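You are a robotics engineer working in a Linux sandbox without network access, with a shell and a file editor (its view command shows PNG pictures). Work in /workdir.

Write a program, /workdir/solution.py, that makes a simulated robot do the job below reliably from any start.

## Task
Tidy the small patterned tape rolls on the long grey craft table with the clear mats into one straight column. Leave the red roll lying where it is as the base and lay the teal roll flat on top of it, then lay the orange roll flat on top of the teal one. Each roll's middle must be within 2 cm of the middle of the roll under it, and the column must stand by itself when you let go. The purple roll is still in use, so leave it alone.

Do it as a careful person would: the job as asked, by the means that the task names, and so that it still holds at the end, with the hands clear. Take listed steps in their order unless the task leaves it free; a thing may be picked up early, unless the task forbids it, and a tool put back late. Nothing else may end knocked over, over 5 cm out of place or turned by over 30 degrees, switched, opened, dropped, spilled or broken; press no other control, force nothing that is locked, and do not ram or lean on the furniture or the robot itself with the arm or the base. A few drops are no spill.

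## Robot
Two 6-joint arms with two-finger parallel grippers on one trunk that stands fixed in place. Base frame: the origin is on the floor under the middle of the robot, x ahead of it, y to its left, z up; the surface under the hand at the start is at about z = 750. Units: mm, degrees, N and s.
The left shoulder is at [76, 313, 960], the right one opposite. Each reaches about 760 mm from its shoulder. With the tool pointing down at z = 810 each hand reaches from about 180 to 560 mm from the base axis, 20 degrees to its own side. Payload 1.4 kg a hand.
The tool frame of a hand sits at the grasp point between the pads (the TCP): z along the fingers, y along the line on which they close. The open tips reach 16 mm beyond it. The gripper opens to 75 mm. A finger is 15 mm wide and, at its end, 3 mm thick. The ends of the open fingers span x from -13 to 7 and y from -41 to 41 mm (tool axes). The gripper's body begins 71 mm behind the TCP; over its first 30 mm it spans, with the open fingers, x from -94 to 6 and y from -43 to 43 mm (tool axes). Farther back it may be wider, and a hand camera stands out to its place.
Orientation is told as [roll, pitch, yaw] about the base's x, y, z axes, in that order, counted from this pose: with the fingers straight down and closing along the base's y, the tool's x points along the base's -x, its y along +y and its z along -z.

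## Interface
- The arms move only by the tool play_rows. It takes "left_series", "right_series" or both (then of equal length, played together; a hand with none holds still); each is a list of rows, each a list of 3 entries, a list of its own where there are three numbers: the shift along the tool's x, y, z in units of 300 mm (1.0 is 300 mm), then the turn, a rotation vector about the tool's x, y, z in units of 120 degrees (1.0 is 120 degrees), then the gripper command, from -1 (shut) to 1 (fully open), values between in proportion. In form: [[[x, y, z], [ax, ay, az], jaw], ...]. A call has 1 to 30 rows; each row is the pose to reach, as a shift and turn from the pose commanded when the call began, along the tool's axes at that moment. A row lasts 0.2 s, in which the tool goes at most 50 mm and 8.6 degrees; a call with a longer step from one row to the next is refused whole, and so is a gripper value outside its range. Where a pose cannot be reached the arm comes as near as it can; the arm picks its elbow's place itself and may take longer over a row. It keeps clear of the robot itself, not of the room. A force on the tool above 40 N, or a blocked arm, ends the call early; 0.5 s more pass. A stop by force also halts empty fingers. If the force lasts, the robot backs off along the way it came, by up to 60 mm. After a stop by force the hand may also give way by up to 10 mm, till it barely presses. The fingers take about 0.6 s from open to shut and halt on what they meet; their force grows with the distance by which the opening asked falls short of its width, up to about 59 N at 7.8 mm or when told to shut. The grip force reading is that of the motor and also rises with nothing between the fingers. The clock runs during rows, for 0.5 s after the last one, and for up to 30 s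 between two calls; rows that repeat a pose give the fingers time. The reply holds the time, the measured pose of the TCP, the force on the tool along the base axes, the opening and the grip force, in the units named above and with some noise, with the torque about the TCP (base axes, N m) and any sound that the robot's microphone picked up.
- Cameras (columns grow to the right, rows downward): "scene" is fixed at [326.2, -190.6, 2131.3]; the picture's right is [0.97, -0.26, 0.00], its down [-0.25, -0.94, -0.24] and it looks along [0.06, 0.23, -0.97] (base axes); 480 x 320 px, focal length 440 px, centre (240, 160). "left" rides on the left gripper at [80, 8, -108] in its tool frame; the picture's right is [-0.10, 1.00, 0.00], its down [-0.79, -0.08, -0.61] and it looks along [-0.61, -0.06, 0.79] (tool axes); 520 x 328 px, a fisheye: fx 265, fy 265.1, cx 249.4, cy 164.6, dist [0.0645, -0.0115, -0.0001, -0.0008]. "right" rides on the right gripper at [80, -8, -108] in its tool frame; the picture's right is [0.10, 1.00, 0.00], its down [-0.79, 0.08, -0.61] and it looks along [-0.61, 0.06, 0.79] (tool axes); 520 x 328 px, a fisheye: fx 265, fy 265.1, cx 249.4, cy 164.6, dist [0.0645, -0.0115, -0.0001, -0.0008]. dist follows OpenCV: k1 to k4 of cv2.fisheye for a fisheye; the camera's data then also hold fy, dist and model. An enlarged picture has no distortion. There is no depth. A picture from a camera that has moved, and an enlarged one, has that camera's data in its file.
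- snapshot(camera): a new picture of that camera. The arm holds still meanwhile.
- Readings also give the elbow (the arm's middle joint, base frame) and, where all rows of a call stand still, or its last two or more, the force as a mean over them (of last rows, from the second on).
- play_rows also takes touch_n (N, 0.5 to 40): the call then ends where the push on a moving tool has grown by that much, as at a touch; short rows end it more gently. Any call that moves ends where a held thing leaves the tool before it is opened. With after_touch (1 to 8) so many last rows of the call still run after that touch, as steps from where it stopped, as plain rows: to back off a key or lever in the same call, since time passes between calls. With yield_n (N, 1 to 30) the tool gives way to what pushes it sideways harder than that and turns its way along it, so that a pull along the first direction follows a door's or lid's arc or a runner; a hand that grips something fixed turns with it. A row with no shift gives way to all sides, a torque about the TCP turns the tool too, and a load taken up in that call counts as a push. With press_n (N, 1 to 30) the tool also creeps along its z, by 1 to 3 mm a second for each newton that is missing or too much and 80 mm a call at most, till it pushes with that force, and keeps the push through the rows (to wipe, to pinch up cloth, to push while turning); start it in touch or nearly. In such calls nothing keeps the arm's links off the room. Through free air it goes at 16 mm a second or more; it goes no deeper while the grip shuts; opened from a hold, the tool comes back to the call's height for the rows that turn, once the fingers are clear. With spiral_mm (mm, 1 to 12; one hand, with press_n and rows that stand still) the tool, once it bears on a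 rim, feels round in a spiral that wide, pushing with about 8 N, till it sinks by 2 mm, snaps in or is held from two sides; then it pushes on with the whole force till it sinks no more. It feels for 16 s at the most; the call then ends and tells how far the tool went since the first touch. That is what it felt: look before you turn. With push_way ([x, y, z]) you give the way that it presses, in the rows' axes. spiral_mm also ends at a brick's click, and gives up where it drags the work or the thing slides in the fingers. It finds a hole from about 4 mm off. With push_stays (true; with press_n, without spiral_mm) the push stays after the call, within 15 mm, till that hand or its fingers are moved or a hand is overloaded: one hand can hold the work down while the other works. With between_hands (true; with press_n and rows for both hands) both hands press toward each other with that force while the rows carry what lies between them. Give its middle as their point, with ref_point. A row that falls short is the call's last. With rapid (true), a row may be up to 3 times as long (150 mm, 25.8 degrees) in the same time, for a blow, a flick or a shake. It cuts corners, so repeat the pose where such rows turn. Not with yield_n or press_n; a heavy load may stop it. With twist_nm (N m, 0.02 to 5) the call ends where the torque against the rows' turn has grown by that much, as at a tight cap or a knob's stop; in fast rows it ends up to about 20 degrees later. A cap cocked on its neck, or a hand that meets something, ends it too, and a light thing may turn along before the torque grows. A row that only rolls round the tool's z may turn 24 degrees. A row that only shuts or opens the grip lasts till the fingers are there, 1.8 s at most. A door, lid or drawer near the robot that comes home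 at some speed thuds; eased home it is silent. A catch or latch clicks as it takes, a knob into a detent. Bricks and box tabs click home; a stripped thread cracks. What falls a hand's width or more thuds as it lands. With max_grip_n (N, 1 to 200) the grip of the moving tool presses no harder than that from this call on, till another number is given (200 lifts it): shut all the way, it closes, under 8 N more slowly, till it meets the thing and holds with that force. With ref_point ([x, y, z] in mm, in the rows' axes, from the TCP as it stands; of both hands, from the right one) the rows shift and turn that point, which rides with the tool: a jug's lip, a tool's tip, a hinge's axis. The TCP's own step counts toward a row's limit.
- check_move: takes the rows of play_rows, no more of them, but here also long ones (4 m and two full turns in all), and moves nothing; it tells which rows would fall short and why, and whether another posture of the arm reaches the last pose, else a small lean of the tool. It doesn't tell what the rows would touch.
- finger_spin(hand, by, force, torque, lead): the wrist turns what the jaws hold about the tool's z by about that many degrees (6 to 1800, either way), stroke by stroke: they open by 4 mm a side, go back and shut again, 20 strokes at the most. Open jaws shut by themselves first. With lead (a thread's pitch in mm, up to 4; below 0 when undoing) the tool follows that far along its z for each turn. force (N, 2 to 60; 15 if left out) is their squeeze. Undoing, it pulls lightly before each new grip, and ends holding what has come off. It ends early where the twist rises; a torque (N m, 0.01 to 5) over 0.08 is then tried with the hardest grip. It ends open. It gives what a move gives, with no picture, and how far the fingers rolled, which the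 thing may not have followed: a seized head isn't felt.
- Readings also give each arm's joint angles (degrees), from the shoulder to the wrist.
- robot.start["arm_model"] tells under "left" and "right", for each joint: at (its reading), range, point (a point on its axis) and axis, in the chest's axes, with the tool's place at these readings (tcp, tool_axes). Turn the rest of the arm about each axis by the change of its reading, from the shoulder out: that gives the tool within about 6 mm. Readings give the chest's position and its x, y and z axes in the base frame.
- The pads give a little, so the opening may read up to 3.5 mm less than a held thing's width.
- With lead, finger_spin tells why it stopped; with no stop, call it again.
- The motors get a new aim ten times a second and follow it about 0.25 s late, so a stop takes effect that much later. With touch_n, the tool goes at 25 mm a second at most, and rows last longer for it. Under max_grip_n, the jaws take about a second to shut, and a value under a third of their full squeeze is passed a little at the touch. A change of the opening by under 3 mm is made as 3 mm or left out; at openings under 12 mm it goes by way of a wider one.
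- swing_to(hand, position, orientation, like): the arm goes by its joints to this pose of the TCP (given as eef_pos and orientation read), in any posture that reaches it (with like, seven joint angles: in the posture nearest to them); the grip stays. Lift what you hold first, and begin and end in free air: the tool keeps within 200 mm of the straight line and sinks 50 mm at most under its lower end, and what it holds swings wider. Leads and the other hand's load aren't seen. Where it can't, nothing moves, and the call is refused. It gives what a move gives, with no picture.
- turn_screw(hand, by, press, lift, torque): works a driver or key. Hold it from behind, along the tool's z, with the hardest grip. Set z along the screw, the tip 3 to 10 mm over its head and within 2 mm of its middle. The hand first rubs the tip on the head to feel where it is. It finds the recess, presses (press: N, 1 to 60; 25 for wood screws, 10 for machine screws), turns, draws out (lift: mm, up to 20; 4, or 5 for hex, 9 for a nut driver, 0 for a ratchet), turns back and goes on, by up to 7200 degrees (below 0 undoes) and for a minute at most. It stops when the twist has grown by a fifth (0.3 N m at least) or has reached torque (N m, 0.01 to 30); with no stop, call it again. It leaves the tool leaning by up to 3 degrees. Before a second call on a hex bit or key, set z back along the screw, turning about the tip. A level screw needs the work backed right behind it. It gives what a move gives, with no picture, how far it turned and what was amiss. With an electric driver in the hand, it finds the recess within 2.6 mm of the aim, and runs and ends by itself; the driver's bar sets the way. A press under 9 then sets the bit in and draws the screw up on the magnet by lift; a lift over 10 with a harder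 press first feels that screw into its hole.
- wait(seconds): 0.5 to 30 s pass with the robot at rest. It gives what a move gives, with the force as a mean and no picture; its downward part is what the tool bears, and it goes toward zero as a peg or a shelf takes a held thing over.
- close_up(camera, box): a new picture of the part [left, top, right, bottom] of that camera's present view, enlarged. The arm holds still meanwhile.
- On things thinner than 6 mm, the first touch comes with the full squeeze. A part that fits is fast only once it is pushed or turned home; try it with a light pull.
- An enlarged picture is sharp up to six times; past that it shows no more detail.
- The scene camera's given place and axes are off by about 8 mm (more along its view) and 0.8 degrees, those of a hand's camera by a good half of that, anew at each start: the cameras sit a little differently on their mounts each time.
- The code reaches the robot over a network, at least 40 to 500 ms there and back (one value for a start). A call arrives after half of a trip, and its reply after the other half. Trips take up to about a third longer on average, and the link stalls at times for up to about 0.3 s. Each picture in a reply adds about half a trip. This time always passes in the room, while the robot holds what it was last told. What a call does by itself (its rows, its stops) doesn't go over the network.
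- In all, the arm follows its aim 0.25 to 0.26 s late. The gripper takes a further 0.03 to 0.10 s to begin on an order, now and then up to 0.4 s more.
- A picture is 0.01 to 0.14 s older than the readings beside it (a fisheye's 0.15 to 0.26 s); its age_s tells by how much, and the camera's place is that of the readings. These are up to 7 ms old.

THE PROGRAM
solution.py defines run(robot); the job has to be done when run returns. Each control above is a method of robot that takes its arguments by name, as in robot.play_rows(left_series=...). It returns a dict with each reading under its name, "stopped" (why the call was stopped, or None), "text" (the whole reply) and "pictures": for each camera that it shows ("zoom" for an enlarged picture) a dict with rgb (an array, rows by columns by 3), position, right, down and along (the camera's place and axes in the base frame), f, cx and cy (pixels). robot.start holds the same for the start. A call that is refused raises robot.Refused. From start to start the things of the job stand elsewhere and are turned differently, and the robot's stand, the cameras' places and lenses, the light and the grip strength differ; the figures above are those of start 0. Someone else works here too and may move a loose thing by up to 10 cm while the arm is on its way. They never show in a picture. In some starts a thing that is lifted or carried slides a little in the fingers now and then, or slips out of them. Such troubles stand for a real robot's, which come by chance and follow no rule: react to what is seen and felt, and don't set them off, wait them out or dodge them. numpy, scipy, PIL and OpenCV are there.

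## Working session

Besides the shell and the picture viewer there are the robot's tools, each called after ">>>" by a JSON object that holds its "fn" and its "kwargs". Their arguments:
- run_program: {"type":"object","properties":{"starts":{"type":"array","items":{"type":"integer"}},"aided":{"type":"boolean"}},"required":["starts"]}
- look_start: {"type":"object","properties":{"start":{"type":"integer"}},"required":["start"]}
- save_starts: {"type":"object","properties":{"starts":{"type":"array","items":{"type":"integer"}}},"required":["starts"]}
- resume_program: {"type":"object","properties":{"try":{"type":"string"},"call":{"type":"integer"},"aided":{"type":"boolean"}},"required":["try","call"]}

Start 0 reads:
t: 0.0
left_eef_pos: [243.1, 485.4, 1001.7]
left_orientation: [0.7, 0.1, 0.2]
left_wrist_force: [-0.9, -0.6, -0.2]
left_moment: [0.01, 0.03, 0.01]
left_finger_gap: 74.9
left_grasp_force: 0.0
left_joint angles: [-38.9, 4.4, 0.0, 95.1, 80.1, 90.6, -38.8]
left_elbow: [91.0, 325.0, 1222.9]
right_eef_pos: [376.4, -124.4, 923.3]
right_orientation: [-0.1, -0.7, 0.1]
right_wrist_force: [-0.4, -0.2, 0.8]
right_moment: [0.01, 0.03, 0.0]
right_finger_gap: 74.9
right_grasp_force: 0.1
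right_joint angles: [26.1, 29.0, 0.0, 80.9, 69.6, 90.4, 26.0]
right_elbow: [193.0, -235.1, 1191.1]
chest position: [0.1, -0.1, 960.0]
chest axes: [[1.0, 0.0, 0.0], [0.0, 1.0, 0.0], [0.0, 0.0, 1.0]]
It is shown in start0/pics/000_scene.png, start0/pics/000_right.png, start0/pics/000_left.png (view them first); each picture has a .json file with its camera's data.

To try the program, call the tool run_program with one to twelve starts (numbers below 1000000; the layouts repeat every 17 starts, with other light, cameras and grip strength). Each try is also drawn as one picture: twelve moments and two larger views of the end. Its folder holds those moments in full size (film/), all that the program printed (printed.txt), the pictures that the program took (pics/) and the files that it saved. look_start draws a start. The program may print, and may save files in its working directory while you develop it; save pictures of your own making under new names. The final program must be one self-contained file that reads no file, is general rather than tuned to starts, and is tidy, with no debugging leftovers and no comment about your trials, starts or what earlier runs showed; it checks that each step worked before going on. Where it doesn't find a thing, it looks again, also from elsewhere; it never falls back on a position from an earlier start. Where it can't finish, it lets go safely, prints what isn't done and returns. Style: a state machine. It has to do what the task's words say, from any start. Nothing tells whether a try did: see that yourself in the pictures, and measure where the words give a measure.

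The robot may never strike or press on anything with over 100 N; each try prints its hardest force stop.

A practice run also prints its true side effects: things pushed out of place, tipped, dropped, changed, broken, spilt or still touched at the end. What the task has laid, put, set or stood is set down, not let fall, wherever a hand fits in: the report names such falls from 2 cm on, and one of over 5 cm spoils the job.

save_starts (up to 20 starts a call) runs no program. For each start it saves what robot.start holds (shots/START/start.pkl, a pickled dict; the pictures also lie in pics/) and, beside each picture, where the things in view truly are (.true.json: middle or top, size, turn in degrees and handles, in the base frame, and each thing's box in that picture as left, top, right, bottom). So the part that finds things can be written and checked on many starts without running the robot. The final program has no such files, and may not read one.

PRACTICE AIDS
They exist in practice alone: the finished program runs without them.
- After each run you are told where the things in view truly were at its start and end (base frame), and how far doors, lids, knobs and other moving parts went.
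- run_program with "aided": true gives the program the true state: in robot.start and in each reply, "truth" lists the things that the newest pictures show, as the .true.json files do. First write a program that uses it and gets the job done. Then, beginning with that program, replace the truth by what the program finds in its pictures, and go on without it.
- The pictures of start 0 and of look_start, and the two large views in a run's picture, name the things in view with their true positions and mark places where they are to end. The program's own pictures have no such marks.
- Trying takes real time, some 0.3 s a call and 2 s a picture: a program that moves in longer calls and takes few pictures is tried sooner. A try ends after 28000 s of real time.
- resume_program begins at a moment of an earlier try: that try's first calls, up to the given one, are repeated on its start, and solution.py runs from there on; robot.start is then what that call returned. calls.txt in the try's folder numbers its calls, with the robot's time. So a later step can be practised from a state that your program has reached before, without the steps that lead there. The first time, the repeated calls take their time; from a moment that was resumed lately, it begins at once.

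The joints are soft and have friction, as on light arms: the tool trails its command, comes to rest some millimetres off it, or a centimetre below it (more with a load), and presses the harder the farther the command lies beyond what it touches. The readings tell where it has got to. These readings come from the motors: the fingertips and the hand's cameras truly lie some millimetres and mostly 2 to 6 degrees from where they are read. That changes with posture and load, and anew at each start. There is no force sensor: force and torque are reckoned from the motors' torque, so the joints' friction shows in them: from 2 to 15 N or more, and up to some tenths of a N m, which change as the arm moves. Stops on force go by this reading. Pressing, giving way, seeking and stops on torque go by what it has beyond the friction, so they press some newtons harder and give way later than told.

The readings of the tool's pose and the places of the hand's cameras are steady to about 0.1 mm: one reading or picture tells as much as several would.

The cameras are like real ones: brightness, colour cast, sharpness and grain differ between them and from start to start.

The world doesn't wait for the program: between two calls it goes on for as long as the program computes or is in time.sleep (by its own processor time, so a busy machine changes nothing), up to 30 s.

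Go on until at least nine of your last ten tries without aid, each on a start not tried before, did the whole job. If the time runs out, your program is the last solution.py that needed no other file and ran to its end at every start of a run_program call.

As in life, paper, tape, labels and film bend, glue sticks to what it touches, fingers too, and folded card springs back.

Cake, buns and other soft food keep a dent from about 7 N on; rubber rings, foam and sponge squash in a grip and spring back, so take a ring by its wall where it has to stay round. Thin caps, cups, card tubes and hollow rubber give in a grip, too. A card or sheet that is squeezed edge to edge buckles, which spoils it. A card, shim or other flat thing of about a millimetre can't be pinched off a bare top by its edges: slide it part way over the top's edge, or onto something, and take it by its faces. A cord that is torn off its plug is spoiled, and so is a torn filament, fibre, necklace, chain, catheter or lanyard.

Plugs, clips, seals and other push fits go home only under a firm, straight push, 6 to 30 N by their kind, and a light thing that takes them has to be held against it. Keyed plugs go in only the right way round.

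```bash
cd /workdir; ls -laR . | head -50; cat start0/pics/*.json; nproc; python3 -c "import cv2, scipy, numpy; print(cv2.__version__, scipy.__version__, numpy.__version__)"
```

```text
.:
total 16
drwxr-xr-x  4 agent agent 4096 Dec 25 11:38 .
drwxr-xr-x 22 root  root  4096 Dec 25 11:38 ..
drwxr-xr-x  2 agent agent 4096 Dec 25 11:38 pics
drwxr-xr-x  3 agent agent 4096 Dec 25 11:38 start0

./pics:
total 8
drwxr-xr-x 2 agent agent 4096 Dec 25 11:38 .
drwxr-xr-x 4 agent agent 4096 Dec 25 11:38 ..

./start0:
total 12
drwxr-xr-x 3 agent agent 4096 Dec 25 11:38 .
drwxr-xr-x 4 agent agent 4096 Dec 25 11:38 ..
drwxr-xr-x 2 agent agent 4096 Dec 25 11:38 pics

./start0/pics:
total 688
drwxr-xr-x 2 agent agent   4096 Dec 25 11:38 .
drwxr-xr-x 3 agent agent   4096 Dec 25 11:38 ..
-rw-r--r-- 1 agent agent    275 Jan  1  1970 000_left.json
-rw-r--r-- 1 agent agent 233984 Jan  1  1970 000_left.png
-rw-r--r-- 1 agent agent    276 Jan  1  1970 000_right.json
-rw-r--r-- 1 agent agent 210073 Jan  1  1970 000_right.png
-rw-r--r-- 1 agent agent    195 Jan  1  1970 000_scene.json
-rw-r--r-- 1 agent agent 230810 Jan  1  1970 000_scene.png
{"position": [163.5, 491.4, 1109.6], "right": [0.0951, 0.9954, 0.0099], "down": [0.7876, -0.0813, 0.6108], "along": [0.6088, -0.0503, -0.7918], "f": 265.0, "cx": 249.4, "cy": 164.6, "fy": 265.1, "dist": [0.0645, -0.0115, -0.0001, -0.0008], "model": "fisheye", "age_s": 0.196}{"position": [295.1, -132.4, 1031.1], "right": [-0.0988, 0.9951, -0.0052], "down": [0.7789, 0.0806, 0.6219], "along": [0.6193, 0.0574, -0.7831], "f": 265.0, "cx": 249.4, "cy": 164.6, "fy": 265.1, "dist": [0.0645, -0.0115, -0.0001, -0.0008], "model": "fisheye", "age_s": 0.199}{"position": [326.2, -190.6, 2131.3], "right": [0.9653, -0.2612, 0.0], "down": [-0.2534, -0.9363, -0.2433], "along":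 [0.0636, 0.2348, -0.97], "f": 439.6, "cx": 240.0, "cy": 160.0, "age_s": 0.124}2
4.12.0 1.16.1 2.3.5
```

View /workdir/start0/pics/000_scene.png

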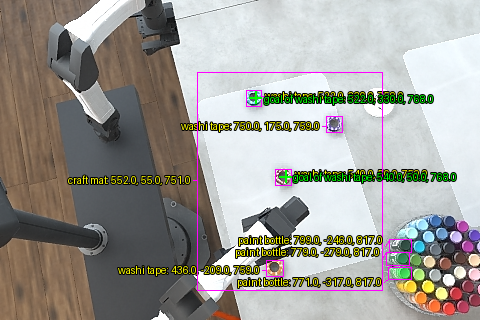

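View /workdir/start0/pics/000_right.png

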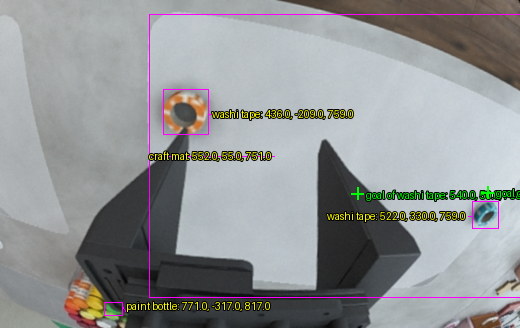

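View /workdir/start0/pics/000_left.png

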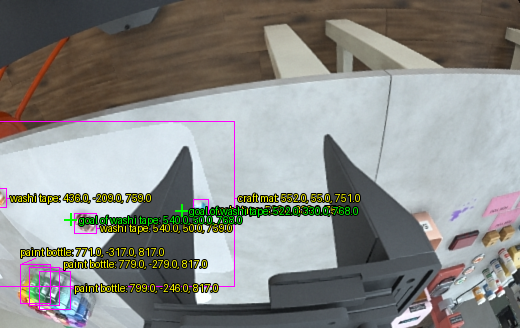

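>>> {"fn": "save_starts", "kwargs": {"starts": [0,1,2,3,4,5,6,7,8,9,10,11,12,13,14,15,16]}}

```text
shots/0: start.pkl, pics/000_scene.true.json, pics/000_right.true.json, pics/000_left.true.json
shots/1: start.pkl, pics/000_scene.true.json, pics/000_right.true.json, pics/000_left.true.json
shots/2: start.pkl, pics/000_scene.true.json, pics/000_right.true.json, pics/000_left.true.json
shots/3: start.pkl, pics/000_scene.true.json, pics/000_right.true.json, pics/000_left.true.json
shots/4: start.pkl, pics/000_scene.true.json, pics/000_right.true.json, pics/000_left.true.json
shots/5: start.pkl, pics/000_scene.true.json, pics/000_right.true.json, pics/000_left.true.json
shots/6: start.pkl, pics/000_scene.true.json, pics/000_right.true.json, pics/000_left.true.json
shots/7: start.pkl, pics/000_scene.true.json, pics/000_right.true.json, pics/000_left.true.json
shots/8: start.pkl, pics/000_scene.true.json, pics/000_right.true.json, pics/000_left.true.json
shots/9: start.pkl, pics/000_scene.true.json, pics/000_right.true.json, pics/000_left.true.json
shots/10: start.pkl, pics/000_scene.true.json, pics/000_right.true.json, pics/000_left.true.json
shots/11: start.pkl, pics/000_scene.true.json, pics/000_right.true.json, pics/000_left.true.json
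shots/12: start.pkl, pics/000_scene.true.json, pics/000_right.true.json, pics/000_left.true.json
shots/13: start.pkl, pics/000_scene.true.json, pics/000_right.true.json, pics/000_left.true.json
shots/14: start.pkl, pics/000_scene.true.json, pics/000_right.true.json, pics/000_left.true.json
shots/15: start.pkl, pics/000_scene.true.json, pics/000_right.true.json, pics/000_left.true.json
shots/16: start.pkl, pics/000_scene.true.json, pics/000_right.true.json, pics/000_left.true.json
```

```bash
cd /workdir; cat shots/0/pics/000_scene.true.json; echo; ls shots/0/pics; python3 -c "
import pickle, numpy as np
s=pickle.load(open('shots/0/start.pkl','rb'))
for k,v in s.items():
    if k=='pictures':
        for c,p in v.items():
            print(c,{kk:(vv.shape if kk=='rgb' else vv) for kk,vv in p.items()})
    else: print(k,':',v)
"
```

```text
{"time_s": 0.0, "things": [{"name": "washi tape", "centre": [522.0, 330.0, 759.0], "size": [50.0, 43.0, 15.0], "yaw": 145.0, "tilt": 0, "foot_top_z": [752.0, 767.0], "box": [246, 90, 261, 106]}, {"name": "washi tape", "centre": [540.0, 50.0, 759.0], "size": [50.0, 43.0, 15.0], "yaw": -90.0, "tilt": 0, "foot_top_z": [752.0, 767.0], "box": [275, 169, 291, 185]}, {"name": "washi tape", "centre": [436.0, -209.0, 759.0], "size": [50.0, 43.0, 15.0], "yaw": -2.0, "tilt": 0, "foot_top_z": [752.0, 767.0], "box": [266, 260, 283, 276]}, {"name": "washi tape", "centre": [750.0, 175.0, 759.0], "size": [50.0, 43.0, 15.0], "yaw": -64.0, "tilt": 0, "foot_top_z": [752.0, 767.0], "box": [326, 116, 342, 132]}, {"name": "craft mat", "centre": [552.0, 55.0, 751.0], "size": [630.0, 445.0, 2.0], "yaw": -91.0, "tilt": 0, "foot_top_z": [750.0, 752.0], "box": [197, 72, 382, 290]}, {"name": "paint bottle", "centre": [779.0, -279.0, 817.0], "size": [34.0, 32.0,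 101.0], "yaw": 128.0, "tilt": 180, "foot_top_z": [767.0, 868.0], "box": [386, 252, 409, 265]}, {"name": "paint bottle", "centre": [771.0, -317.0, 817.0], "size": [34.0, 32.0, 101.0], "yaw": 87.0, "tilt": 180, "foot_top_z": [767.0, 868.0], "box": [388, 267, 411, 279]}, {"name": "paint bottle", "centre": [799.0, -246.0, 817.0], "size": [34.0, 32.0, 101.0], "yaw": 159.0, "tilt": 180, "foot_top_z": [767.0, 868.0], "box": [389, 239, 411, 252]}]}
000_left.json
000_left.png
000_left.true.json
000_right.json
000_right.png
000_right.true.json
000_scene.json
000_scene.png
000_scene.true.json
stopped : None
text : t: 0.0
left_eef_pos: [243.1, 485.4, 1001.7]
left_orientation: [0.7, 0.1, 0.2]
left_wrist_force: [-0.9, -0.6, -0.2]
left_moment: [0.01, 0.03, 0.01]
left_finger_gap: 74.9
left_grasp_force: 0.0
left_joint angles: [-38.9, 4.4, 0.0, 95.1, 80.1, 90.6, -38.8]
left_elbow: [91.0, 325.0, 1222.9]
right_eef_pos: [376.4, -124.4, 923.3]
right_orientation: [-0.1, -0.7, 0.1]
right_wrist_force: [-0.4, -0.2, 0.8]
right_moment: [0.01, 0.03, 0.0]
right_finger_gap: 74.9
right_grasp_force: 0.1
right_joint angles: [26.1, 29.0, 0.0, 80.9, 69.6, 90.4, 26.0]
right_elbow: [193.0, -235.1, 1191.1]
chest position: [0.1, -0.1, 960.0]
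chest axes: [[1.0, 0.0, 0.0], [0.0, 1.0, 0.0], [0.0, 0.0, 1.0]]
t : 0.0
left_eef_pos : [243.1, 485.4, 1001.7]
left_orientation : [0.7, 0.1, 0.2]
left_wrist_force : [-0.9, -0.6, -0.2]
left_moment : [0.01, 0.03, 0.01]
left_finger_gap : 74.9
left_grasp_force : 0.0
left_joint angles : [-38.9, 4.4, 0.0, 95.1, 80.1, 90.6, -38.8]
left_elbow : [91.0, 325.0, 1222.9]
right_eef_pos : [376.4, -124.4, 923.3]
right_orientation : [-0.1, -0.7, 0.1]
right_wrist_force : [-0.4, -0.2, 0.8]
right_moment : [0.01, 0.03, 0.0]
right_finger_gap : 74.9
right_grasp_force : 0.1
right_joint angles : [26.1, 29.0, 0.0, 80.9, 69.6, 90.4, 26.0]
right_elbow : [193.0, -235.1, 1191.1]
chest position : [0.1, -0.1, 960.0]
chest axes : [[1.0, 0.0, 0.0], [0.0, 1.0, 0.0], [0.0, 0.0, 1.0]]
scene {'position': array([ 326.2, -190.6, 2131.3]), 'right': array([ 0.9653, -0.2612,  0.    ]), 'down': array([-0.2534, -0.9363, -0.2433]), 'along': array([ 0.0636,  0.2348, -0.97  ]), 'f': 439.6, 'cx': 240.0, 'cy': 160.0, 'age_s': 0.124, 'rgb': (320, 480, 3)}
right {'position': array([ 295.1, -132.4, 1031.1]), 'right': array([-0.0988,  0.9951, -0.0052]), 'down': array([0.7789, 0.0806, 0.6219]), 'along': array([ 0.6193,  0.0574, -0.7831]), 'f': 265.0, 'cx': 249.4, 'cy': 164.6, 'fy': 265.1, 'dist': array([ 0.0645, -0.0115, -0.0001, -0.0008]), 'model': 'fisheye', 'age_s': 0.199, 'rgb': (328, 520, 3)}
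left {'position': array([ 163.5,  491.4, 1109.6]), 'right': array([0.0951, 0.9954, 0.0099]), 'down': array([ 0.7876, -0.0813,  0.6108]), 'along': array([ 0.6088, -0.0503, -0.7918]), 'f': 265.0, 'cx': 249.4, 'cy': 164.6, 'fy': 265.1, 'dist': array([ 0.0645, -0.0115, -0.0001, -0.0008]), 'model': 'fisheye', 'age_s': 0.196, 'rgb': (328, 520, 3)}
arm_model : {'left': {'at': [-38.92, 4.39, 0.0, 95.15, 80.12, 90.58, -38.77], 'range': [[-148.0, 173.0], [-88.0, 118.0], [0.0, 0.0], [2.0, 175.0], [-88.0, 88.0], [2.0, 178.0], [-118.0, 118.0]], 'point': [[60.0, 300.0, -40.9], [75.6, 312.5, 0.0], [75.6, 312.5, 0.0], [91.3, 325.3, 263.2], [287.0, 483.3, 281.8], [318.1, 508.4, 208.0], [287.3, 484.0, 172.5]], 'axis': [[0.0, 0.0, -1.0], [-0.6283, 0.778, 0.0], [0.0, 0.0, 0.0], [-0.6283, 0.778, 0.0], [-0.6283, 0.778, 0.0], [0.778, 0.6283, 0.006], [0.0017, -0.0116, 0.9999]], 'slides': [False, False, False, False, False, False, False], 'tcp': [243.1, 485.4, 41.6], 'tool_axes': [[-1.0, -0.0028, 0.0017], [-0.0028, 0.9999, 0.0116], [-0.0017, 0.0116, -0.9999]]}, 'right': {'at': [26.15, 28.97, 0.0, 80.88, 69.62, 90.41, 26.05], 'range': [[-148.0, 173.0], [-88.0, 118.0], [0.0, 0.0], [2.0, 175.0], [-88.0, 88.0], [2.0, 178.0], [-118.0, 118.0]], 'point': [[60.0, -300.0, -40.9], [77.9, -291.2, 0.0], [77.9, -291.2, 0.0], [192.7, -234.8, 231.0], [417.9, -124.3, 204.2], [453.9, -106.6, 130.6], [418.9, -124.1, 95.0]], 'axis': [[0.0, 0.0, 1.0], [-0.4407, 0.8976, 0.0], [0.0, 0.0, 0.0], [-0.4407, 0.8976, 0.0], [-0.4407, 0.8976, 0.0], [-0.8976, -0.4407, -0.0094], [0.0116, -0.0024, -0.9999]], 'slides': [False, False, False, False, False, False, False], 'tcp': [376.4, -124.5, -36.6], 'tool_axes': [[-0.9999, -0.0017, -0.0116], [-0.0017, 1.0, -0.0024], [0.0116, -0.0024, -0.9999]]}}
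```

```bash
cd /workdir; python3 -c "
import pickle, numpy as np, cv2
from PIL import Image
ims=[]
for i in range(17):
    s=pickle.load(open(f'shots/{i}/start.pkl','rb'))
    im=s['pictures']['scene']['rgb'].copy()
    cv2.putText(im,str(i),(5,20),0,0.7,(255,255,0),2)
    ims.append(im)
ims.append(ims[0]*0)
Image.fromarray(np.vstack([np.hstack(ims[r*3:r*3+3]) for r in range(3)])).save('m1.png')
Image.fromarray(np.vstack([np.hstack(ims[r*3:r*3+3]) for r in range(3,6)])).save('m2.png')
"
```

```text
(no output)
```

View /workdir/m1.png

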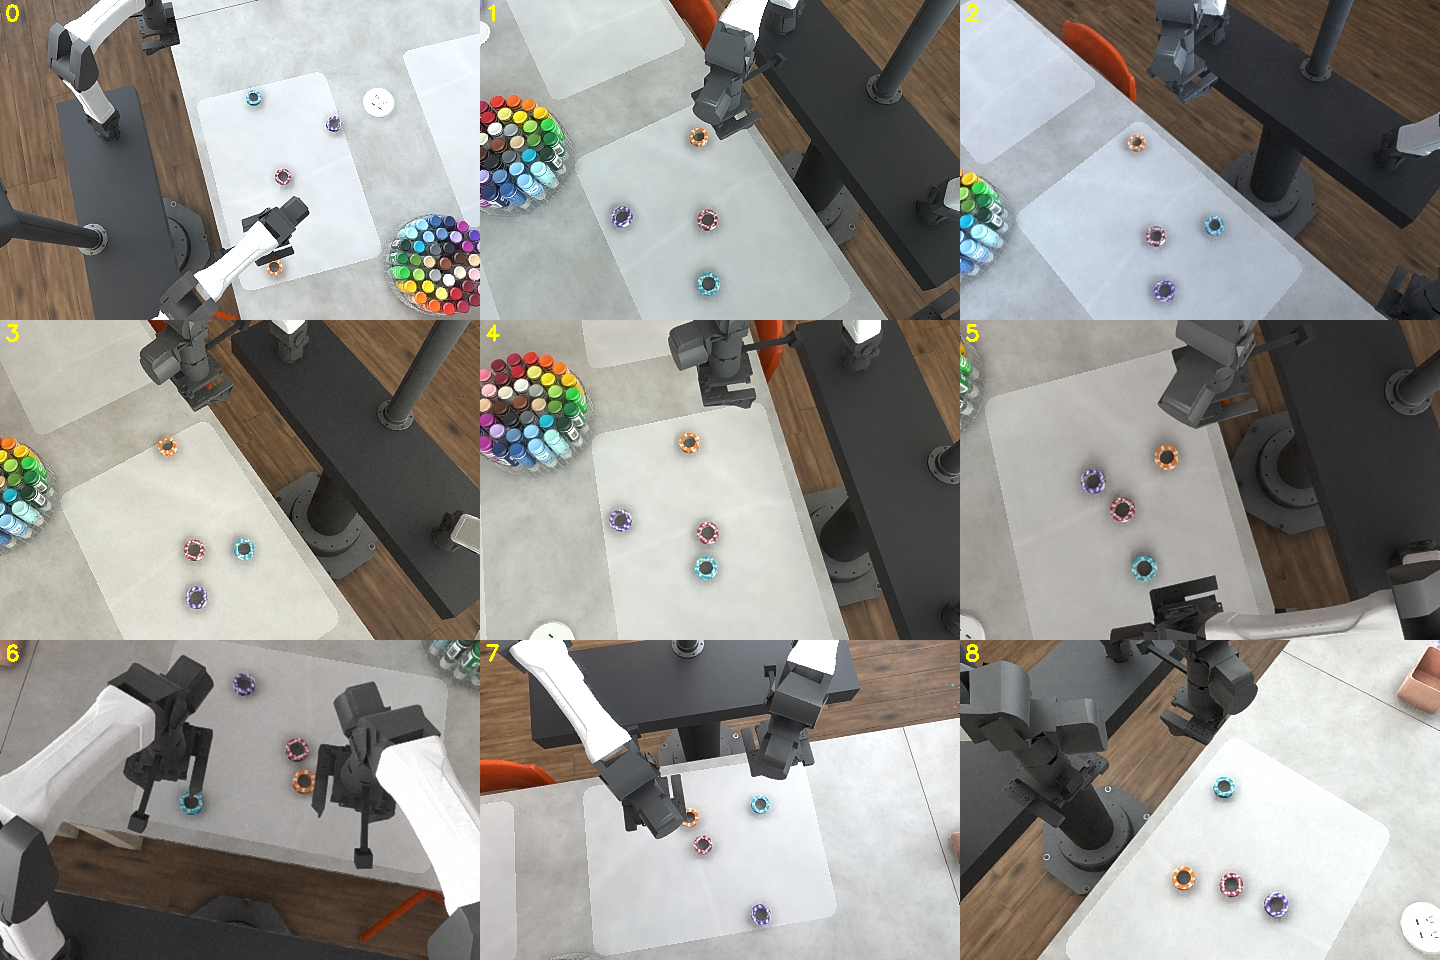

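View /workdir/m2.png

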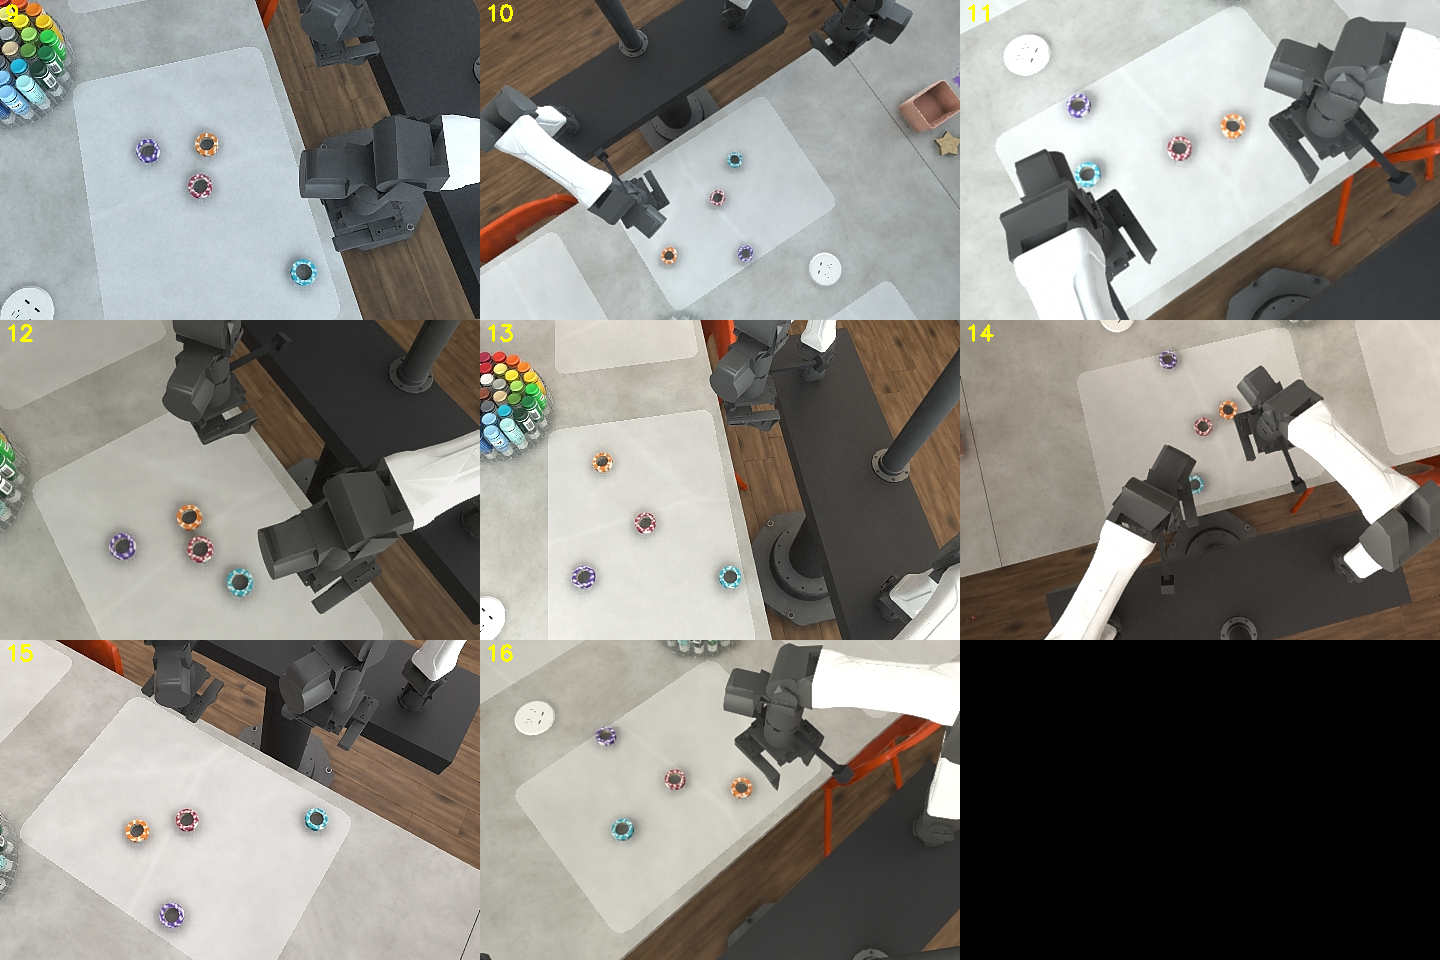

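```bash
cd /workdir; python3 -c "
import pickle, numpy as np, json
for i in range(17):
    s=pickle.load(open(f'shots/{i}/start.pkl','rb'))
    print(i,s['left_eef_pos'],s['right_eef_pos'],s['pictures']['scene']['position'],s['pictures']['scene']['f'], s['chest position'])
    seen=set()
    for c in ['scene','left','right']:
      for t in json.load(open(f'shots/{i}/pics/000_{c}.true.json'))['things']:
        if t['name'] in('washi tape',) and tuple(t['centre']) not in seen:
            seen.add(tuple(t['centre']))
            print('    ',c,t['name'],t['centre'],t['size'],t['yaw'],t['foot_top_z'])
"
```

```text
0 [243.1, 485.4, 1001.7] [376.4, -124.4, 923.3] [ 326.2 -190.6 2131.3] 439.6 [0.1, -0.1, 960.0]
     scene washi tape [522.0, 330.0, 759.0] [50.0, 43.0, 15.0] 145.0 [752.0, 767.0]
     scene washi tape [540.0, 50.0, 759.0] [50.0, 43.0, 15.0] -90.0 [752.0, 767.0]
     scene washi tape [436.0, -209.0, 759.0] [50.0, 43.0, 15.0] -2.0 [752.0, 767.0]
     scene washi tape [750.0, 175.0, 759.0] [50.0, 43.0, 15.0] -64.0 [752.0, 767.0]
1 [254.9, 474.8, 1005.1] [320.1, -91.2, 923.8] [ 610.3  300.9 1738.1] 419.0 [0.0, 0.0, 960.0]
     scene washi tape [561.0, 182.0, 759.0] [50.0, 43.0, 15.0] 136.0 [752.0, 767.0]
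     scene washi tape [490.0, 50.0, 759.0] [50.0, 43.0, 15.0] -90.0 [752.0, 767.0]
     scene washi tape [401.0, -158.0, 759.0] [50.0, 43.0, 15.0] 106.0 [752.0, 767.0]
     scene washi tape [667.0, -60.0, 759.0] [50.0, 43.0, 15.0] -92.0 [752.0, 767.0]
2 [347.5, 494.8, 925.2] [302.5, -139.1, 996.8] [ 720.5  303.5 1727.9] 390.3 [-0.0, -0.1, 960.1]
     scene washi tape [466.0, 88.0, 759.0] [50.0, 43.0, 15.0] 33.0 [752.0, 767.0]
     scene washi tape [590.0, 0.0, 759.0] [50.0, 43.0, 15.0] -90.0 [752.0, 767.0]
     scene washi tape [441.0, -242.0, 759.0] [50.0, 43.0, 15.0] -179.0 [752.0, 767.0]
     scene washi tape [666.0, 113.0, 759.0] [50.0, 43.0, 15.0] -148.0 [752.0, 767.0]
3 [358.8, 481.3, 925.2] [314.6, -238.7, 980.4] [ 556.1  265.1 1751.1] 422.2 [-0.1, -0.1, 959.9]
     scene washi tape [437.0, 63.0, 759.0] [50.0, 43.0, 15.0] -149.0 [752.0, 767.0]
     scene washi tape [540.0, 0.0, 759.0] [50.0, 43.0, 15.0] -90.0 [752.0, 767.0]
     scene washi tape [460.0, -283.0, 759.0] [50.0, 43.0, 15.0] 27.0 [752.0, 767.0]
     scene washi tape [591.0, 100.0, 759.0] [50.0, 43.0, 15.0] 106.0 [752.0, 767.0]
4 [278.0, 440.8, 1009.4] [353.8, -231.2, 963.4] [ 504.3  228.6 1749.1] 439.6 [0.0, -0.2, 960.1]
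     scene washi tape [512.0, 76.0, 759.0] [50.0, 43.0, 15.0] -48.0 [752.0, 767.0]
     scene washi tape [490.0, 0.0, 759.0] [50.0, 43.0, 15.0] -90.0 [752.0, 767.0]
     scene washi tape [483.0, -230.0, 759.0] [50.0, 43.0, 15.0] 12.0 [752.0, 767.0]
     scene washi tape [679.0, -77.0, 759.0] [50.0, 43.0, 15.0] 7.0 [752.0, 767.0]
5 [407.2, 274.9, 922.9] [266.5, -59.1, 962.6] [ 395.   158.6 1655.6] 439.6 [-0.2, 0.1, 960.0]
     scene washi tape [528.0, 176.0, 759.0] [50.0, 43.0, 15.0] 175.0 [752.0, 767.0]
     scene washi tape [540.0, 50.0, 759.0] [50.0, 43.0, 15.0] -90.0 [752.0, 767.0]
     scene washi tape [424.0, -29.0, 759.0] [50.0, 43.0, 15.0] 8.0 [752.0, 767.0]
     scene washi tape [583.0, -23.0, 759.0] [50.0, 43.0, 15.0] 132.0 [752.0, 767.0]
6 [363.3, 159.7, 923.9] [371.9, -132.6, 923.6] [ 193.4    4.  1640.4] 432.2 [0.0, 0.1, 960.0]
     scene washi tape [385.0, 149.0, 759.0] [50.0, 43.0, 15.0] 90.0 [752.0, 767.0]
     scene washi tape [540.0, -50.0, 759.0] [50.0, 43.0, 15.0] -90.0 [752.0, 767.0]
     scene washi tape [472.0, -76.0, 759.0] [50.0, 43.0, 15.0] -89.0 [752.0, 767.0]
     scene washi tape [673.0, 90.0, 759.0] [50.0, 43.0, 15.0] 111.0 [752.0, 767.0]
7 [308.2, 130.8, 978.6] [369.7, -132.9, 923.4] [ 573.7  -29.1 1655.7] 330.9 [0.0, 0.1, 960.1]
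     scene washi tape [409.0, 123.0, 759.0] [50.0, 43.0, 15.0] 170.0 [752.0, 767.0]
     scene washi tape [490.0, -50.0, 759.0] [50.0, 43.0, 15.0] -90.0 [752.0, 767.0]
     scene washi tape [412.0, -74.0, 759.0] [50.0, 43.0, 15.0] 166.0 [752.0, 767.0]
     scene washi tape [691.0, 67.0, 759.0] [50.0, 43.0, 15.0] -119.0 [752.0, 767.0]
8 [348.2, 183.2, 963.3] [258.9, -82.4, 1013.1] [ 620.4 -170.2 1602.5] 395.6 [0.0, -0.1, 959.9]
     scene washi tape [451.0, 183.0, 759.0] [50.0, 43.0, 15.0] 12.0 [752.0, 767.0]
     scene washi tape [590.0, 0.0, 759.0] [50.0, 43.0, 15.0] -90.0 [752.0, 767.0]
     scene washi tape [498.0, -46.0, 759.0] [50.0, 43.0, 15.0] -11.0 [752.0, 767.0]
     scene washi tape [690.0, 19.0, 759.0] [50.0, 43.0, 15.0] -53.0 [752.0, 767.0]
9 [333.8, 209.6, 978.6] [263.9, -65.1, 989.3] [ 576.8  320.3 1669.7] 439.6 [0.1, 0.3, 960.0]
     scene washi tape [435.0, 272.0, 759.0] [50.0, 43.0, 15.0] 132.0 [752.0, 767.0]
     scene washi tape [590.0, 50.0, 759.0] [50.0, 43.0, 15.0] -90.0 [752.0, 767.0]
     scene washi tape [555.0, -37.0, 759.0] [50.0, 43.0, 15.0] -15.0 [752.0, 767.0]
     scene washi tape [680.0, -56.0, 759.0] [50.0, 43.0, 15.0] 145.0 [752.0, 767.0]
10 [288.5, 424.4, 986.6] [334.4, -209.7, 922.7] [ 473.8  -20.5 1762.6] 307.1 [-0.1, 0.0, 960.1]
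     scene washi tape [419.0, 66.0, 759.0] [50.0, 43.0, 15.0] -155.0 [752.0, 767.0]
     scene washi tape [490.0, -50.0, 759.0] [50.0, 43.0, 15.0] -90.0 [752.0, 767.0]
     scene washi tape [556.0, -280.0, 759.0] [50.0, 43.0, 15.0] -92.0 [752.0, 767.0]
     scene washi tape [686.0, -74.0, 759.0] [50.0, 43.0, 15.0] 151.0 [752.0, 767.0]
11 [358.2, 254.0, 960.1] [319.7, -92.6, 953.6] [ 260.6  192.7 1621. ] 439.6 [-0.1, -0.1, 960.2]
     scene washi tape [597.0, 234.0, 759.0] [50.0, 43.0, 15.0] -160.0 [752.0, 767.0]
     scene washi tape [540.0, 50.0, 759.0] [50.0, 43.0, 15.0] -90.0 [752.0, 767.0]
     scene washi tape [519.0, -69.0, 759.0] [50.0, 43.0, 15.0] 102.0 [752.0, 767.0]
     scene washi tape [741.0, 175.0, 759.0] [50.0, 43.0, 15.0] -179.0 [752.0, 767.0]
12 [328.4, 213.2, 951.1] [318.7, -92.0, 923.4] [ 549.4  265.5 1602.2] 439.6 [-0.0, -0.0, 959.9]
     scene washi tape [460.0, 145.0, 759.0] [50.0, 43.0, 15.0] 178.0 [752.0, 767.0]
     scene washi tape [490.0, 50.0, 759.0] [50.0, 43.0, 15.0] -90.0 [752.0, 767.0]
     scene washi tape [475.0, -17.0, 759.0] [50.0, 43.0, 15.0] -159.0 [752.0, 767.0]
     scene washi tape [613.0, -37.0, 759.0] [50.0, 43.0, 15.0] 147.0 [752.0, 767.0]
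13 [262.7, 458.6, 999.5] [250.4, -106.3, 1016.0] [ 441.5  398.6 1743.3] 439.6 [-0.1, 0.1, 960.0]
     scene washi tape [364.0, 166.0, 759.0] [50.0, 43.0, 15.0] 81.0 [752.0, 767.0]
     scene washi tape [540.0, 0.0, 759.0] [50.0, 43.0, 15.0] -90.0 [752.0, 767.0]
     scene washi tape [630.0, -185.0, 759.0] [50.0, 43.0, 15.0] -28.0 [752.0, 767.0]
     scene washi tape [692.0, 105.0, 759.0] [50.0, 43.0, 15.0] -132.0 [752.0, 767.0]
14 [257.7, 85.9, 1011.8] [357.3, -166.2, 923.7] [ 300.8   22.2 1692.2] 334.8 [-0.1, 0.1, 959.9]
     scene washi tape [338.0, 13.0, 759.0] [50.0, 43.0, 15.0] 160.0 [752.0, 767.0]
     scene washi tape [490.0, -50.0, 759.0] [50.0, 43.0, 15.0] -90.0 [752.0, 767.0]
     scene washi tape [519.0, -130.0, 759.0] [50.0, 43.0, 15.0] -133.0 [752.0, 767.0]
     scene washi tape [702.0, -1.0, 759.0] [50.0, 43.0, 15.0] 110.0 [752.0, 767.0]
15 [281.5, 179.7, 1008.4] [321.7, -85.8, 923.8] [ 707.4  240.5 1645.2] 412.7 [-0.1, 0.2, 960.0]
     scene washi tape [387.0, 247.0, 759.0] [50.0, 43.0, 15.0] -126.0 [752.0, 767.0]
     scene washi tape [540.0, 0.0, 759.0] [50.0, 43.0, 15.0] -90.0 [752.0, 767.0]
     scene washi tape [619.0, -80.0, 759.0] [50.0, 43.0, 15.0] -128.0 [752.0, 767.0]
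     scene washi tape [728.0, 89.0, 759.0] [50.0, 43.0, 15.0] -49.0 [752.0, 767.0]
16 [317.7, 537.3, 924.8] [310.8, -118.3, 984.6] [ 127.4  221.8 1733.8] 439.6 [-0.1, -0.0, 960.1]
     scene washi tape [521.0, 171.0, 759.0] [50.0, 43.0, 15.0] 88.0 [752.0, 767.0]
     scene washi tape [540.0, 0.0, 759.0] [50.0, 43.0, 15.0] -90.0 [752.0, 767.0]
     scene washi tape [417.0, -105.0, 759.0] [50.0, 43.0, 15.0] -25.0 [752.0, 767.0]
     scene washi tape [749.0, 54.0, 759.0] [50.0, 43.0, 15.0] 114.0 [752.0, 767.0]
```

```bash
cd /workdir; mkdir -p dev; cat > solution.py <<'EOF'
import numpy as np, pickle
from scipy.spatial.transform import Rotation as Rot
R0=np.diag([-1.,1.,-1.])
def rot(o): return Rot.from_euler('xyz',o,degrees=True).as_matrix()@R0
class P:
    def __init__(s,robot):
        s.r=robot; s.last=robot.start; s.log=[('start',robot.start)]
    def pose(s,h): return np.array(s.last[h+'_eef_pos']),rot(s.last[h+'_orientation'])
    def move(s,h,p,R,jaw=1,step=40,hold=1,**kw):
        p0,Rc=s.pose(h)
        d=Rc.T@(np.array(p)-p0); w=Rot.from_matrix(Rc.T@R).as_rotvec(degrees=True)
        n=int(max(1,np.ceil(np.linalg.norm(d)/step),np.ceil(np.linalg.norm(w)/7)))
        rows=[[list(d*k/n/300),list(w*k/n/120),jaw] for k in range(1,n+1)]
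        rows+=[rows[-1]]*hold
        s.last=s.r.play_rows(**{h+'_series':rows},**kw)
        s.log.append(('move',s.last))
        L=s.last
        print('move',h,np.round(p,1),'->',L[h+'_eef_pos'],L[h+'_orientation'],L[h+'_wrist_force'],L[h+'_finger_gap'],L[h+'_grasp_force'],L['stopped'],L['t'],list(L['pictures']))
    def snap(s,c):
        r=s.r.snapshot(camera=c); s.log.append(('snap',r)); return r
def run(robot):
    p=P(robot)
    T=[t for t in robot.start['truth'] if t['name']=='washi tape'] if isinstance(robot.start['truth'],list) else None
    print(robot.start['truth'])
    r=robot.close_up(camera='scene',box=[230,80,350,200]); p.log.append(('zoom',r)); print(r['text']); print({k:v for k,v in r['pictures']['zoom'].items() if k!='rgb'})
    teal=np.array([522,330,759.])
    for z in (900,850,820,795):
        p.move('left',[522,330,z],R0)
        p.move('left',[522,330,z],R0)
        r=p.snap('left')
    print(p.last['text'])
    print(r['text'])
    r=robot.close_up(camera='left',box=[150,80,370,240]); p.log.append(('zoom',r)); print(r['text']); print({k:v for k,v in r['pictures']['zoom'].items() if k!='rgb'})
    p.move('left',[522,330,755],R0,step=5,touch_n=6,hold=0)
    print(p.last['text'])
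    p.snap('left')
    q,_=p.pose('left')
    p.move('left',q+[0,0,4],R0)
    q,_=p.pose('left')
    p.move('left',q,R0,jaw=-1,hold=5,max_grip_n=15)
    print(p.last['text'])
    p.snap('left')
    p.move('left',q+[0,0,80],R0,jaw=-1)
    p.snap('left')
    p.move('left',[540,50,840],R0,jaw=-1)
    p.move('left',[540,50,840],R0,jaw=-1)
    p.snap('left')
    p.move('left',[540,50,805],R0,jaw=-1)
    p.snap('left')
    p.snap('scene')
    pickle.dump(p.log,open('log.pkl','wb'))
EOF
```

```text
(no output)
```

>>> {"fn": "run_program", "kwargs": {"starts": [0], "aided": true}}

```text
start 0: the program ran to its end; ended at 30 s after 27 calls; force stops 0; side effects: none; picture: runs/002_start0/film.png
truly, at the start (base frame, mm): washi tape middle [522.0, 330.0, 759.0], turned 145.0 degrees; washi tape middle [540.0, 50.0, 759.0], turned -90.0 degrees; washi tape middle [436.0, -209.0, 759.0], turned -2.0 degrees; washi tape middle [750.0, 175.0, 759.0], turned -64.0 degrees; craft mat middle [552.0, 55.0, 751.0], turned -91.0 degrees; paint bottle middle [779.0, -279.0, 817.0], turned 128.0 degrees; paint bottle middle [771.0, -317.0, 817.0], turned 87.0 degrees; paint bottle middle [799.0, -246.0, 817.0], turned 159.0 degrees
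truly, at the end (base frame, mm): washi tape middle [522.0, 330.0, 759.0], turned 145.0 degrees; washi tape middle [540.0, 50.0, 759.0], turned -90.0 degrees; washi tape middle [436.0, -209.0, 759.0], turned -2.0 degrees; washi tape middle [750.0, 175.0, 759.0], turned -64.0 degrees; craft mat middle [552.0, 55.0, 751.0], turned -91.0 degrees; paint bottle middle [779.0, -279.0, 817.0], turned 128.0 degrees; paint bottle middle [771.0, -317.0, 817.0], turned 87.0 degrees; paint bottle middle [799.0, -246.0, 817.0], turned 159.0 degrees
 on the tool changed by as much as was asked; the commanded pose now lies on the row's line, as far along as the tool got 16.3 []
t: 16.3
left_eef_pos: [522.6, 330.0, 785.7]
left_orientation: [0.0, -0.5, 0.0]
left_wrist_force: [-2.5, 0.1, 0.2]
left_moment: [-0.02, 0.0, 0.02]
left_finger_gap: 74.9
left_grasp_force: 0.0
left_joint angles: [-3.4, 64.3, 0.0, 50.4, 64.8, 90.0, -3.3]
left_elbow: [316.9, 315.0, 1074.0]
right_eef_pos: [376.5, -124.4, 923.4]
right_orientation: [-0.1, -0.7, 0.1]
right_wrist_force: [-0.1, 0.1, 0.1]
right_moment: [-0.03, -0.05, -0.02]
right_finger_gap: 74.9
right_grasp_force: 0.1
right_joint angles: [26.1, 29.0, 0.0, 80.9, 69.6, 90.4, 26.0]
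right_elbow: [193.0, -235.1, 1191.1]
left joints allow a turn about the tool's z of: [110.0, -120.0]
chest position: [0.1, -0.1, 960.0]
chest axes: [[1.0, 0.0, 0.0], [0.0, 1.0, 0.0], [0.0, 0.0, 1.0]]
stopped in row 5 (left hand): the force on the tool changed by as much as was asked; the commanded pose now lies on the row's line, as far along as the tool got
move left [522.6 330.  789.7] -> [523.0, 329.4, 792.4] [0.0, 0.3, 0.0] [-6.6, -0.3, 1.5] 74.9 0.1 None 18.1 []
move left [523.  329.4 792.4] -> [521.9, 329.8, 790.0] [0.1, 0.5, -0.2] [6.1, 1.3, -0.3] 29.9 0.1 None 21.5 []
t: 21.5
left_eef_pos: [521.9, 329.8, 790.0]
left_orientation: [0.1, 0.5, -0.2]
left_wrist_force: [6.1, 1.3, -0.3]
left_mean force: [-0.92, -0.12, -0.31]
left_moment: [-0.02, 0.01, 0.03]
left_finger_gap: 29.9
left_grasp_force: 0.1
left_joint angles: [-3.3, 65.2, 0.0, 47.8, 67.4, 90.1, -3.5]
left_elbow: [319.0, 315.0, 1070.8]
right_eef_pos: [376.5, -124.4, 923.4]
right_orientation: [-0.1, -0.7, 0.1]
right_wrist_force: [-0.4, -0.5, -0.1]
right_mean force: [0.0, -0.15, 0.09]
right_moment: [0.0, 0.01, 0.0]
right_finger_gap: 74.9
right_grasp_force: 0.1
right_joint angles: [26.2, 29.0, 0.0, 80.9, 69.6, 90.4, 26.0]
right_elbow: [193.0, -235.1, 1191.1]
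left joints allow a turn about the tool's z of: [110.0, -120.0]
chest position: [0.1, -0.1, 960.0]
chest axes: [[1.0, 0.0, 0.0], [0.0, 1.0, 0.0], [0.0, 0.0, 1.0]]
move left [523.  329.4 872.4] -> [524.0, 330.0, 876.2] [0.1, -0.4, -0.1] [-9.8, -0.7, -1.7] 0.0 0.1 None 23.6 []
move left [540  50 840] -> [527.7, 224.5, 859.4] [-0.2, -0.5, -0.1] [-3.6, 0.6, -0.6] 0.0 0.2 None 25.7 []
move left [540  50 840] -> [530.7, 214.3, 861.4] [-0.4, -1.5, 0.1] [-4.2, 1.2, -0.2] 0.0 0.0 None 26.8 []
move left [540  50 805] -> [530.4, 191.2, 851.5] [-0.5, -1.7, 0.0] [-2.4, 0.3, 0.4] 0.0 0.0 None 28.4 []
```

```bash
cd /workdir; ls -R runs/002_start0; head -c 5000 runs/002_start0/printed.txt; cat runs/002_start0/calls.txt | cut -c1-250
```

```text
runs/002_start0:
calls.txt
film
film.png
log.pkl
pics
printed.txt
solution.py

runs/002_start0/film:
00_0s.png
01_6s.png
02_6s.png
03_12s.png
04_18s.png
05_18s.png
06_24s.png
07_24s.png
08_29s.png
09_29s.png
10_29s.png
11_30s.png

runs/002_start0/pics:
000_left.json
000_left.png
000_right.json
000_right.png
000_scene.json
000_scene.png
001_zoom.json
001_zoom.png
004_left.json
004_left.png
008_left.json
008_left.png
011_left.json
011_left.png
015_left.json
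015_left.png
016_zoom.json
016_zoom.png
018_left.json
018_left.png
022_left.json
022_left.png
025_left.json
025_left.png
028_left.json
028_left.png
030_left.json
030_left.png
032_scene.json
032_scene.png
[{'name': 'washi tape', 'centre': [522.0, 330.0, 759.0], 'size': [50.0, 43.0, 15.0], 'yaw': 145.0, 'tilt': 0, 'foot_top_z': [752.0, 767.0]}, {'name': 'washi tape', 'centre': [540.0, 50.0, 759.0], 'size': [50.0, 43.0, 15.0], 'yaw': -90.0, 'tilt': 0, 'foot_top_z': [752.0, 767.0]}, {'name': 'washi tape', 'centre': [436.0, -209.0, 759.0], 'size': [50.0, 43.0, 15.0], 'yaw': -2.0, 'tilt': 0, 'foot_top_z': [752.0, 767.0]}, {'name': 'washi tape', 'centre': [750.0, 175.0, 759.0], 'size': [50.0, 43.0, 15.0], 'yaw': -64.0, 'tilt': 0, 'foot_top_z': [752.0, 767.0]}, {'name': 'craft mat', 'centre': [552.0, 55.0, 751.0], 'size': [630.0, 445.0, 2.0], 'yaw': -91.0, 'tilt': 0, 'foot_top_z': [750.0, 752.0]}, {'name': 'paint bottle', 'centre': [779.0, -279.0, 817.0], 'size': [34.0, 32.0, 101.0], 'yaw': 128.0, 'tilt': 180, 'foot_top_z': [767.0, 868.0]}, {'name': 'paint bottle', 'centre': [771.0, -317.0, 817.0], 'size': [34.0, 32.0, 101.0], 'yaw': 87.0, 'tilt': 180, 'foot_top_z': [767.0, 868.0]}, {'name': 'paint bottle', 'centre': [799.0, -246.0, 817.0], 'size': [34.0, 32.0, 101.0], 'yaw': 159.0, 'tilt': 180, 'foot_top_z': [767.0, 868.0]}]
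2.67 times; it has an f, cx and cy of its own
{'position': array([ 326.2, -190.6, 2131.3]), 'right': array([ 0.9653, -0.2612,  0.    ]), 'down': array([-0.2534, -0.9363, -0.2433]), 'along': array([ 0.0636,  0.2348, -0.97  ]), 'f': 1172.3, 'cx': 106.7, 'cy': 213.3, 'age_s': 0.124}
move left [522 330 900] -> [510.7, 337.0, 906.5] [0.1, -0.5, -0.1] [-9.5, -1.1, -2.3] 74.9 0.1 None 3.0 []
move left [522 330 900] -> [514.7, 333.7, 900.7] [0.1, -0.7, -0.3] [5.1, 0.5, 0.2] 74.9 0.0 None 4.2 []
move left [522 330 850] -> [522.3, 329.5, 855.1] [0.0, -0.6, 0.1] [1.1, -0.3, 2.0] 74.9 0.0 None 6.2 []
move left [522 330 850] -> [519.8, 329.4, 846.2] [-0.1, 0.8, 0.1] [-7.5, 0.5, -0.1] 74.9 0.1 None 7.4 []
move left [522 330 820] -> [524.6, 329.8, 821.2] [0.0, -0.2, 0.1] [7.8, 1.5, 1.4] 74.9 0.1 None 9.3 []
move left [522 330 820] -> [517.8, 329.3, 811.2] [-0.1, 1.1, 0.1] [6.2, -0.2, -1.5] 74.9 0.1 None 10.6 []
move left [522 330 795] -> [524.4, 329.9, 802.6] [0.0, -0.6, 0.1] [-4.3, 0.0, 0.0] 74.9 0.0 None 12.3 []
move left [522 330 795] -> [524.3, 329.9, 796.5] [0.0, -0.7, 0.0] [1.3, 0.2, 2.2] 74.9 0.1 None 13.6 []
t: 13.6
left_eef_pos: [524.3, 329.9, 796.5]
left_orientation: [0.0, -0.7, 0.0]
left_wrist_force: [1.3, 0.2, 2.2]
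left_moment: [0.0, 0.02, 0.06]
left_finger_gap: 74.9
left_grasp_force: 0.1
left_joint angles: [-3.4, 63.8, 0.0, 48.9, 66.6, 90.0, -3.4]
left_elbow: [316.0, 315.0, 1076.1]
right_eef_pos: [376.5, -124.4, 923.4]
right_orientation: [-0.1, -0.7, 0.1]
right_wrist_force: [0.1, 0.4, 0.9]
right_moment: [0.03, 0.0, 0.0]
right_finger_gap: 74.9
right_grasp_force: 0.1
right_joint angles: [26.1, 29.0, 0.0, 80.9, 69.6, 90.4, 26.0]
right_elbow: [193.0, -235.1, 1191.1]
left joints allow a turn about the tool's z of: [110.0, -120.0]
chest position: [0.1, -0.1, 960.0]
chest axes: [[1.0, 0.0, 0.0], [0.0, 1.0, 0.0], [0.0, 0.0, 1.0]]
taken
2.18 times; it has an f, cx and cy of its own
{'position': array([443.3, 337.3, 903.3]), 'right': array([9.800e-02, 9.952e-01, 3.000e-04]), 'down': array([ 0.7786, -0.0769,  0.6228]), 'along': array([ 0.6199, -0.0608, -0.7824]), 'f': 578.6, 'cx': 232.2, 'cy': 271.4, 'age_s': 0.176}
move left [522 330 755] -> [522.6, 330.0, 785.7] [0.0, -0.5, 0.0] [-2.5, 0.1, 0.2] 74.9 0.0 stopped in row 5 (left hand): the force on the tool changed by as much as was asked; the commanded pose now lies on the row's line, as far along as the tool got 16.3 []
t: 16.3
left_eef_pos: [522.6, 330.0, 785.7]
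left_orientation: [0.0, -0.5, 0.0]
left_wrist_force: [-2.5, 0.1, 0.2]
left_moment: [-0.02, 0.0, 0.02]
left_finger_gap: 74.9
left_grasp_force: 0.0
left_joint angles: [-3.4, 64.3, 0.0, 50.4, 64.8, 90.0, -3.3]
left_elbow: [316.9, 315.0, 1074.0]
right_eef_pos: [376.5, -124.4, 923.4]
right_orientation: [-0.1, -0.7, 0.1]
right_wrist_force: [-0.1, 0.1, 0.1]
right_moment: [-0.03, -0.05, -0.02]
right_finger_gap: 74.9
right_grasp_force: 0.1
right_joint angles: [26.1, 29.0, 0.0, 80.9, 69.6, 90.4, 26.0]
right_elbow: [193.0, -235.1, 1191.1]
left joints allow a turn about the tool's z of: [110.0, -120.0]
chest position: [0.1, -0.1, 960.0]
chest axes: [[1.0, 0.0, 0.0], [0.0, 1.0, 0.0], [0.0, 0.0, 1.0]]
stopped in row 5 (left hand): the force on the tool changed by as much as was asked; the commanded pose now lies on the row's line, as far along as the tool got
move left [522.6 330.  789.7] -> [523.0, 329.4, 792.4] [0.0, 0.3, 0.0] [-6.6, -0.3, 1.5] 74.9 0.1 None 18.1 []
move left [523.  329.4 792.4] -> [521.9, 329.8, 790.0] [0.1, 0.5, -0.2] [6.1, 1.3, -0.3] 29.9 0.1 None 21.5 []
t: 21.5
left_eef_pos: [521.9, 329.8, 790.0]
left_orientation: [0.1, 0.5, -0.2]
left_wrist_force: [6.1, 1.3, -0.3]
left_mean force: [-0.92, -0.12, -0.31]
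left_moment: [-0.02, 0.01, 0.03]
left_finger_gap: 29.9
left_grasp_force: 0.1
left_joint angles: [-3.3, 65.2, 0.0, 47.8, 67.4, 90.1, -3.5]
left_elbow: [319.0, 315.0, 1070.8]
right_eef_po1 0.2 s close_up
2 3.0 s play_rows
3 4.2 s play_rows
4 4.5 s snapshot
5 6.2 s play_rows
6 7.4 s play_rows
7 7.7 s snapshot
8 9.3 s play_rows
9 10.6 s play_rows
10 11.0 s snapshot
11 12.3 s play_rows
12 13.6 s play_rows
13 13.9 s snapshot
14 14.4 s close_up
15 16.3 s play_rows
16 16.7 s snapshot
17 18.1 s play_rows
18 21.5 s play_rows
19 21.8 s snapshot
20 23.6 s play_rows
21 23.9 s snapshot
22 25.7 s play_rows
23 26.8 s play_rows
24 27.1 s snapshot
25 28.4 s play_rows
26 28.7 s snapshot
27 29.2 s snapshot
```

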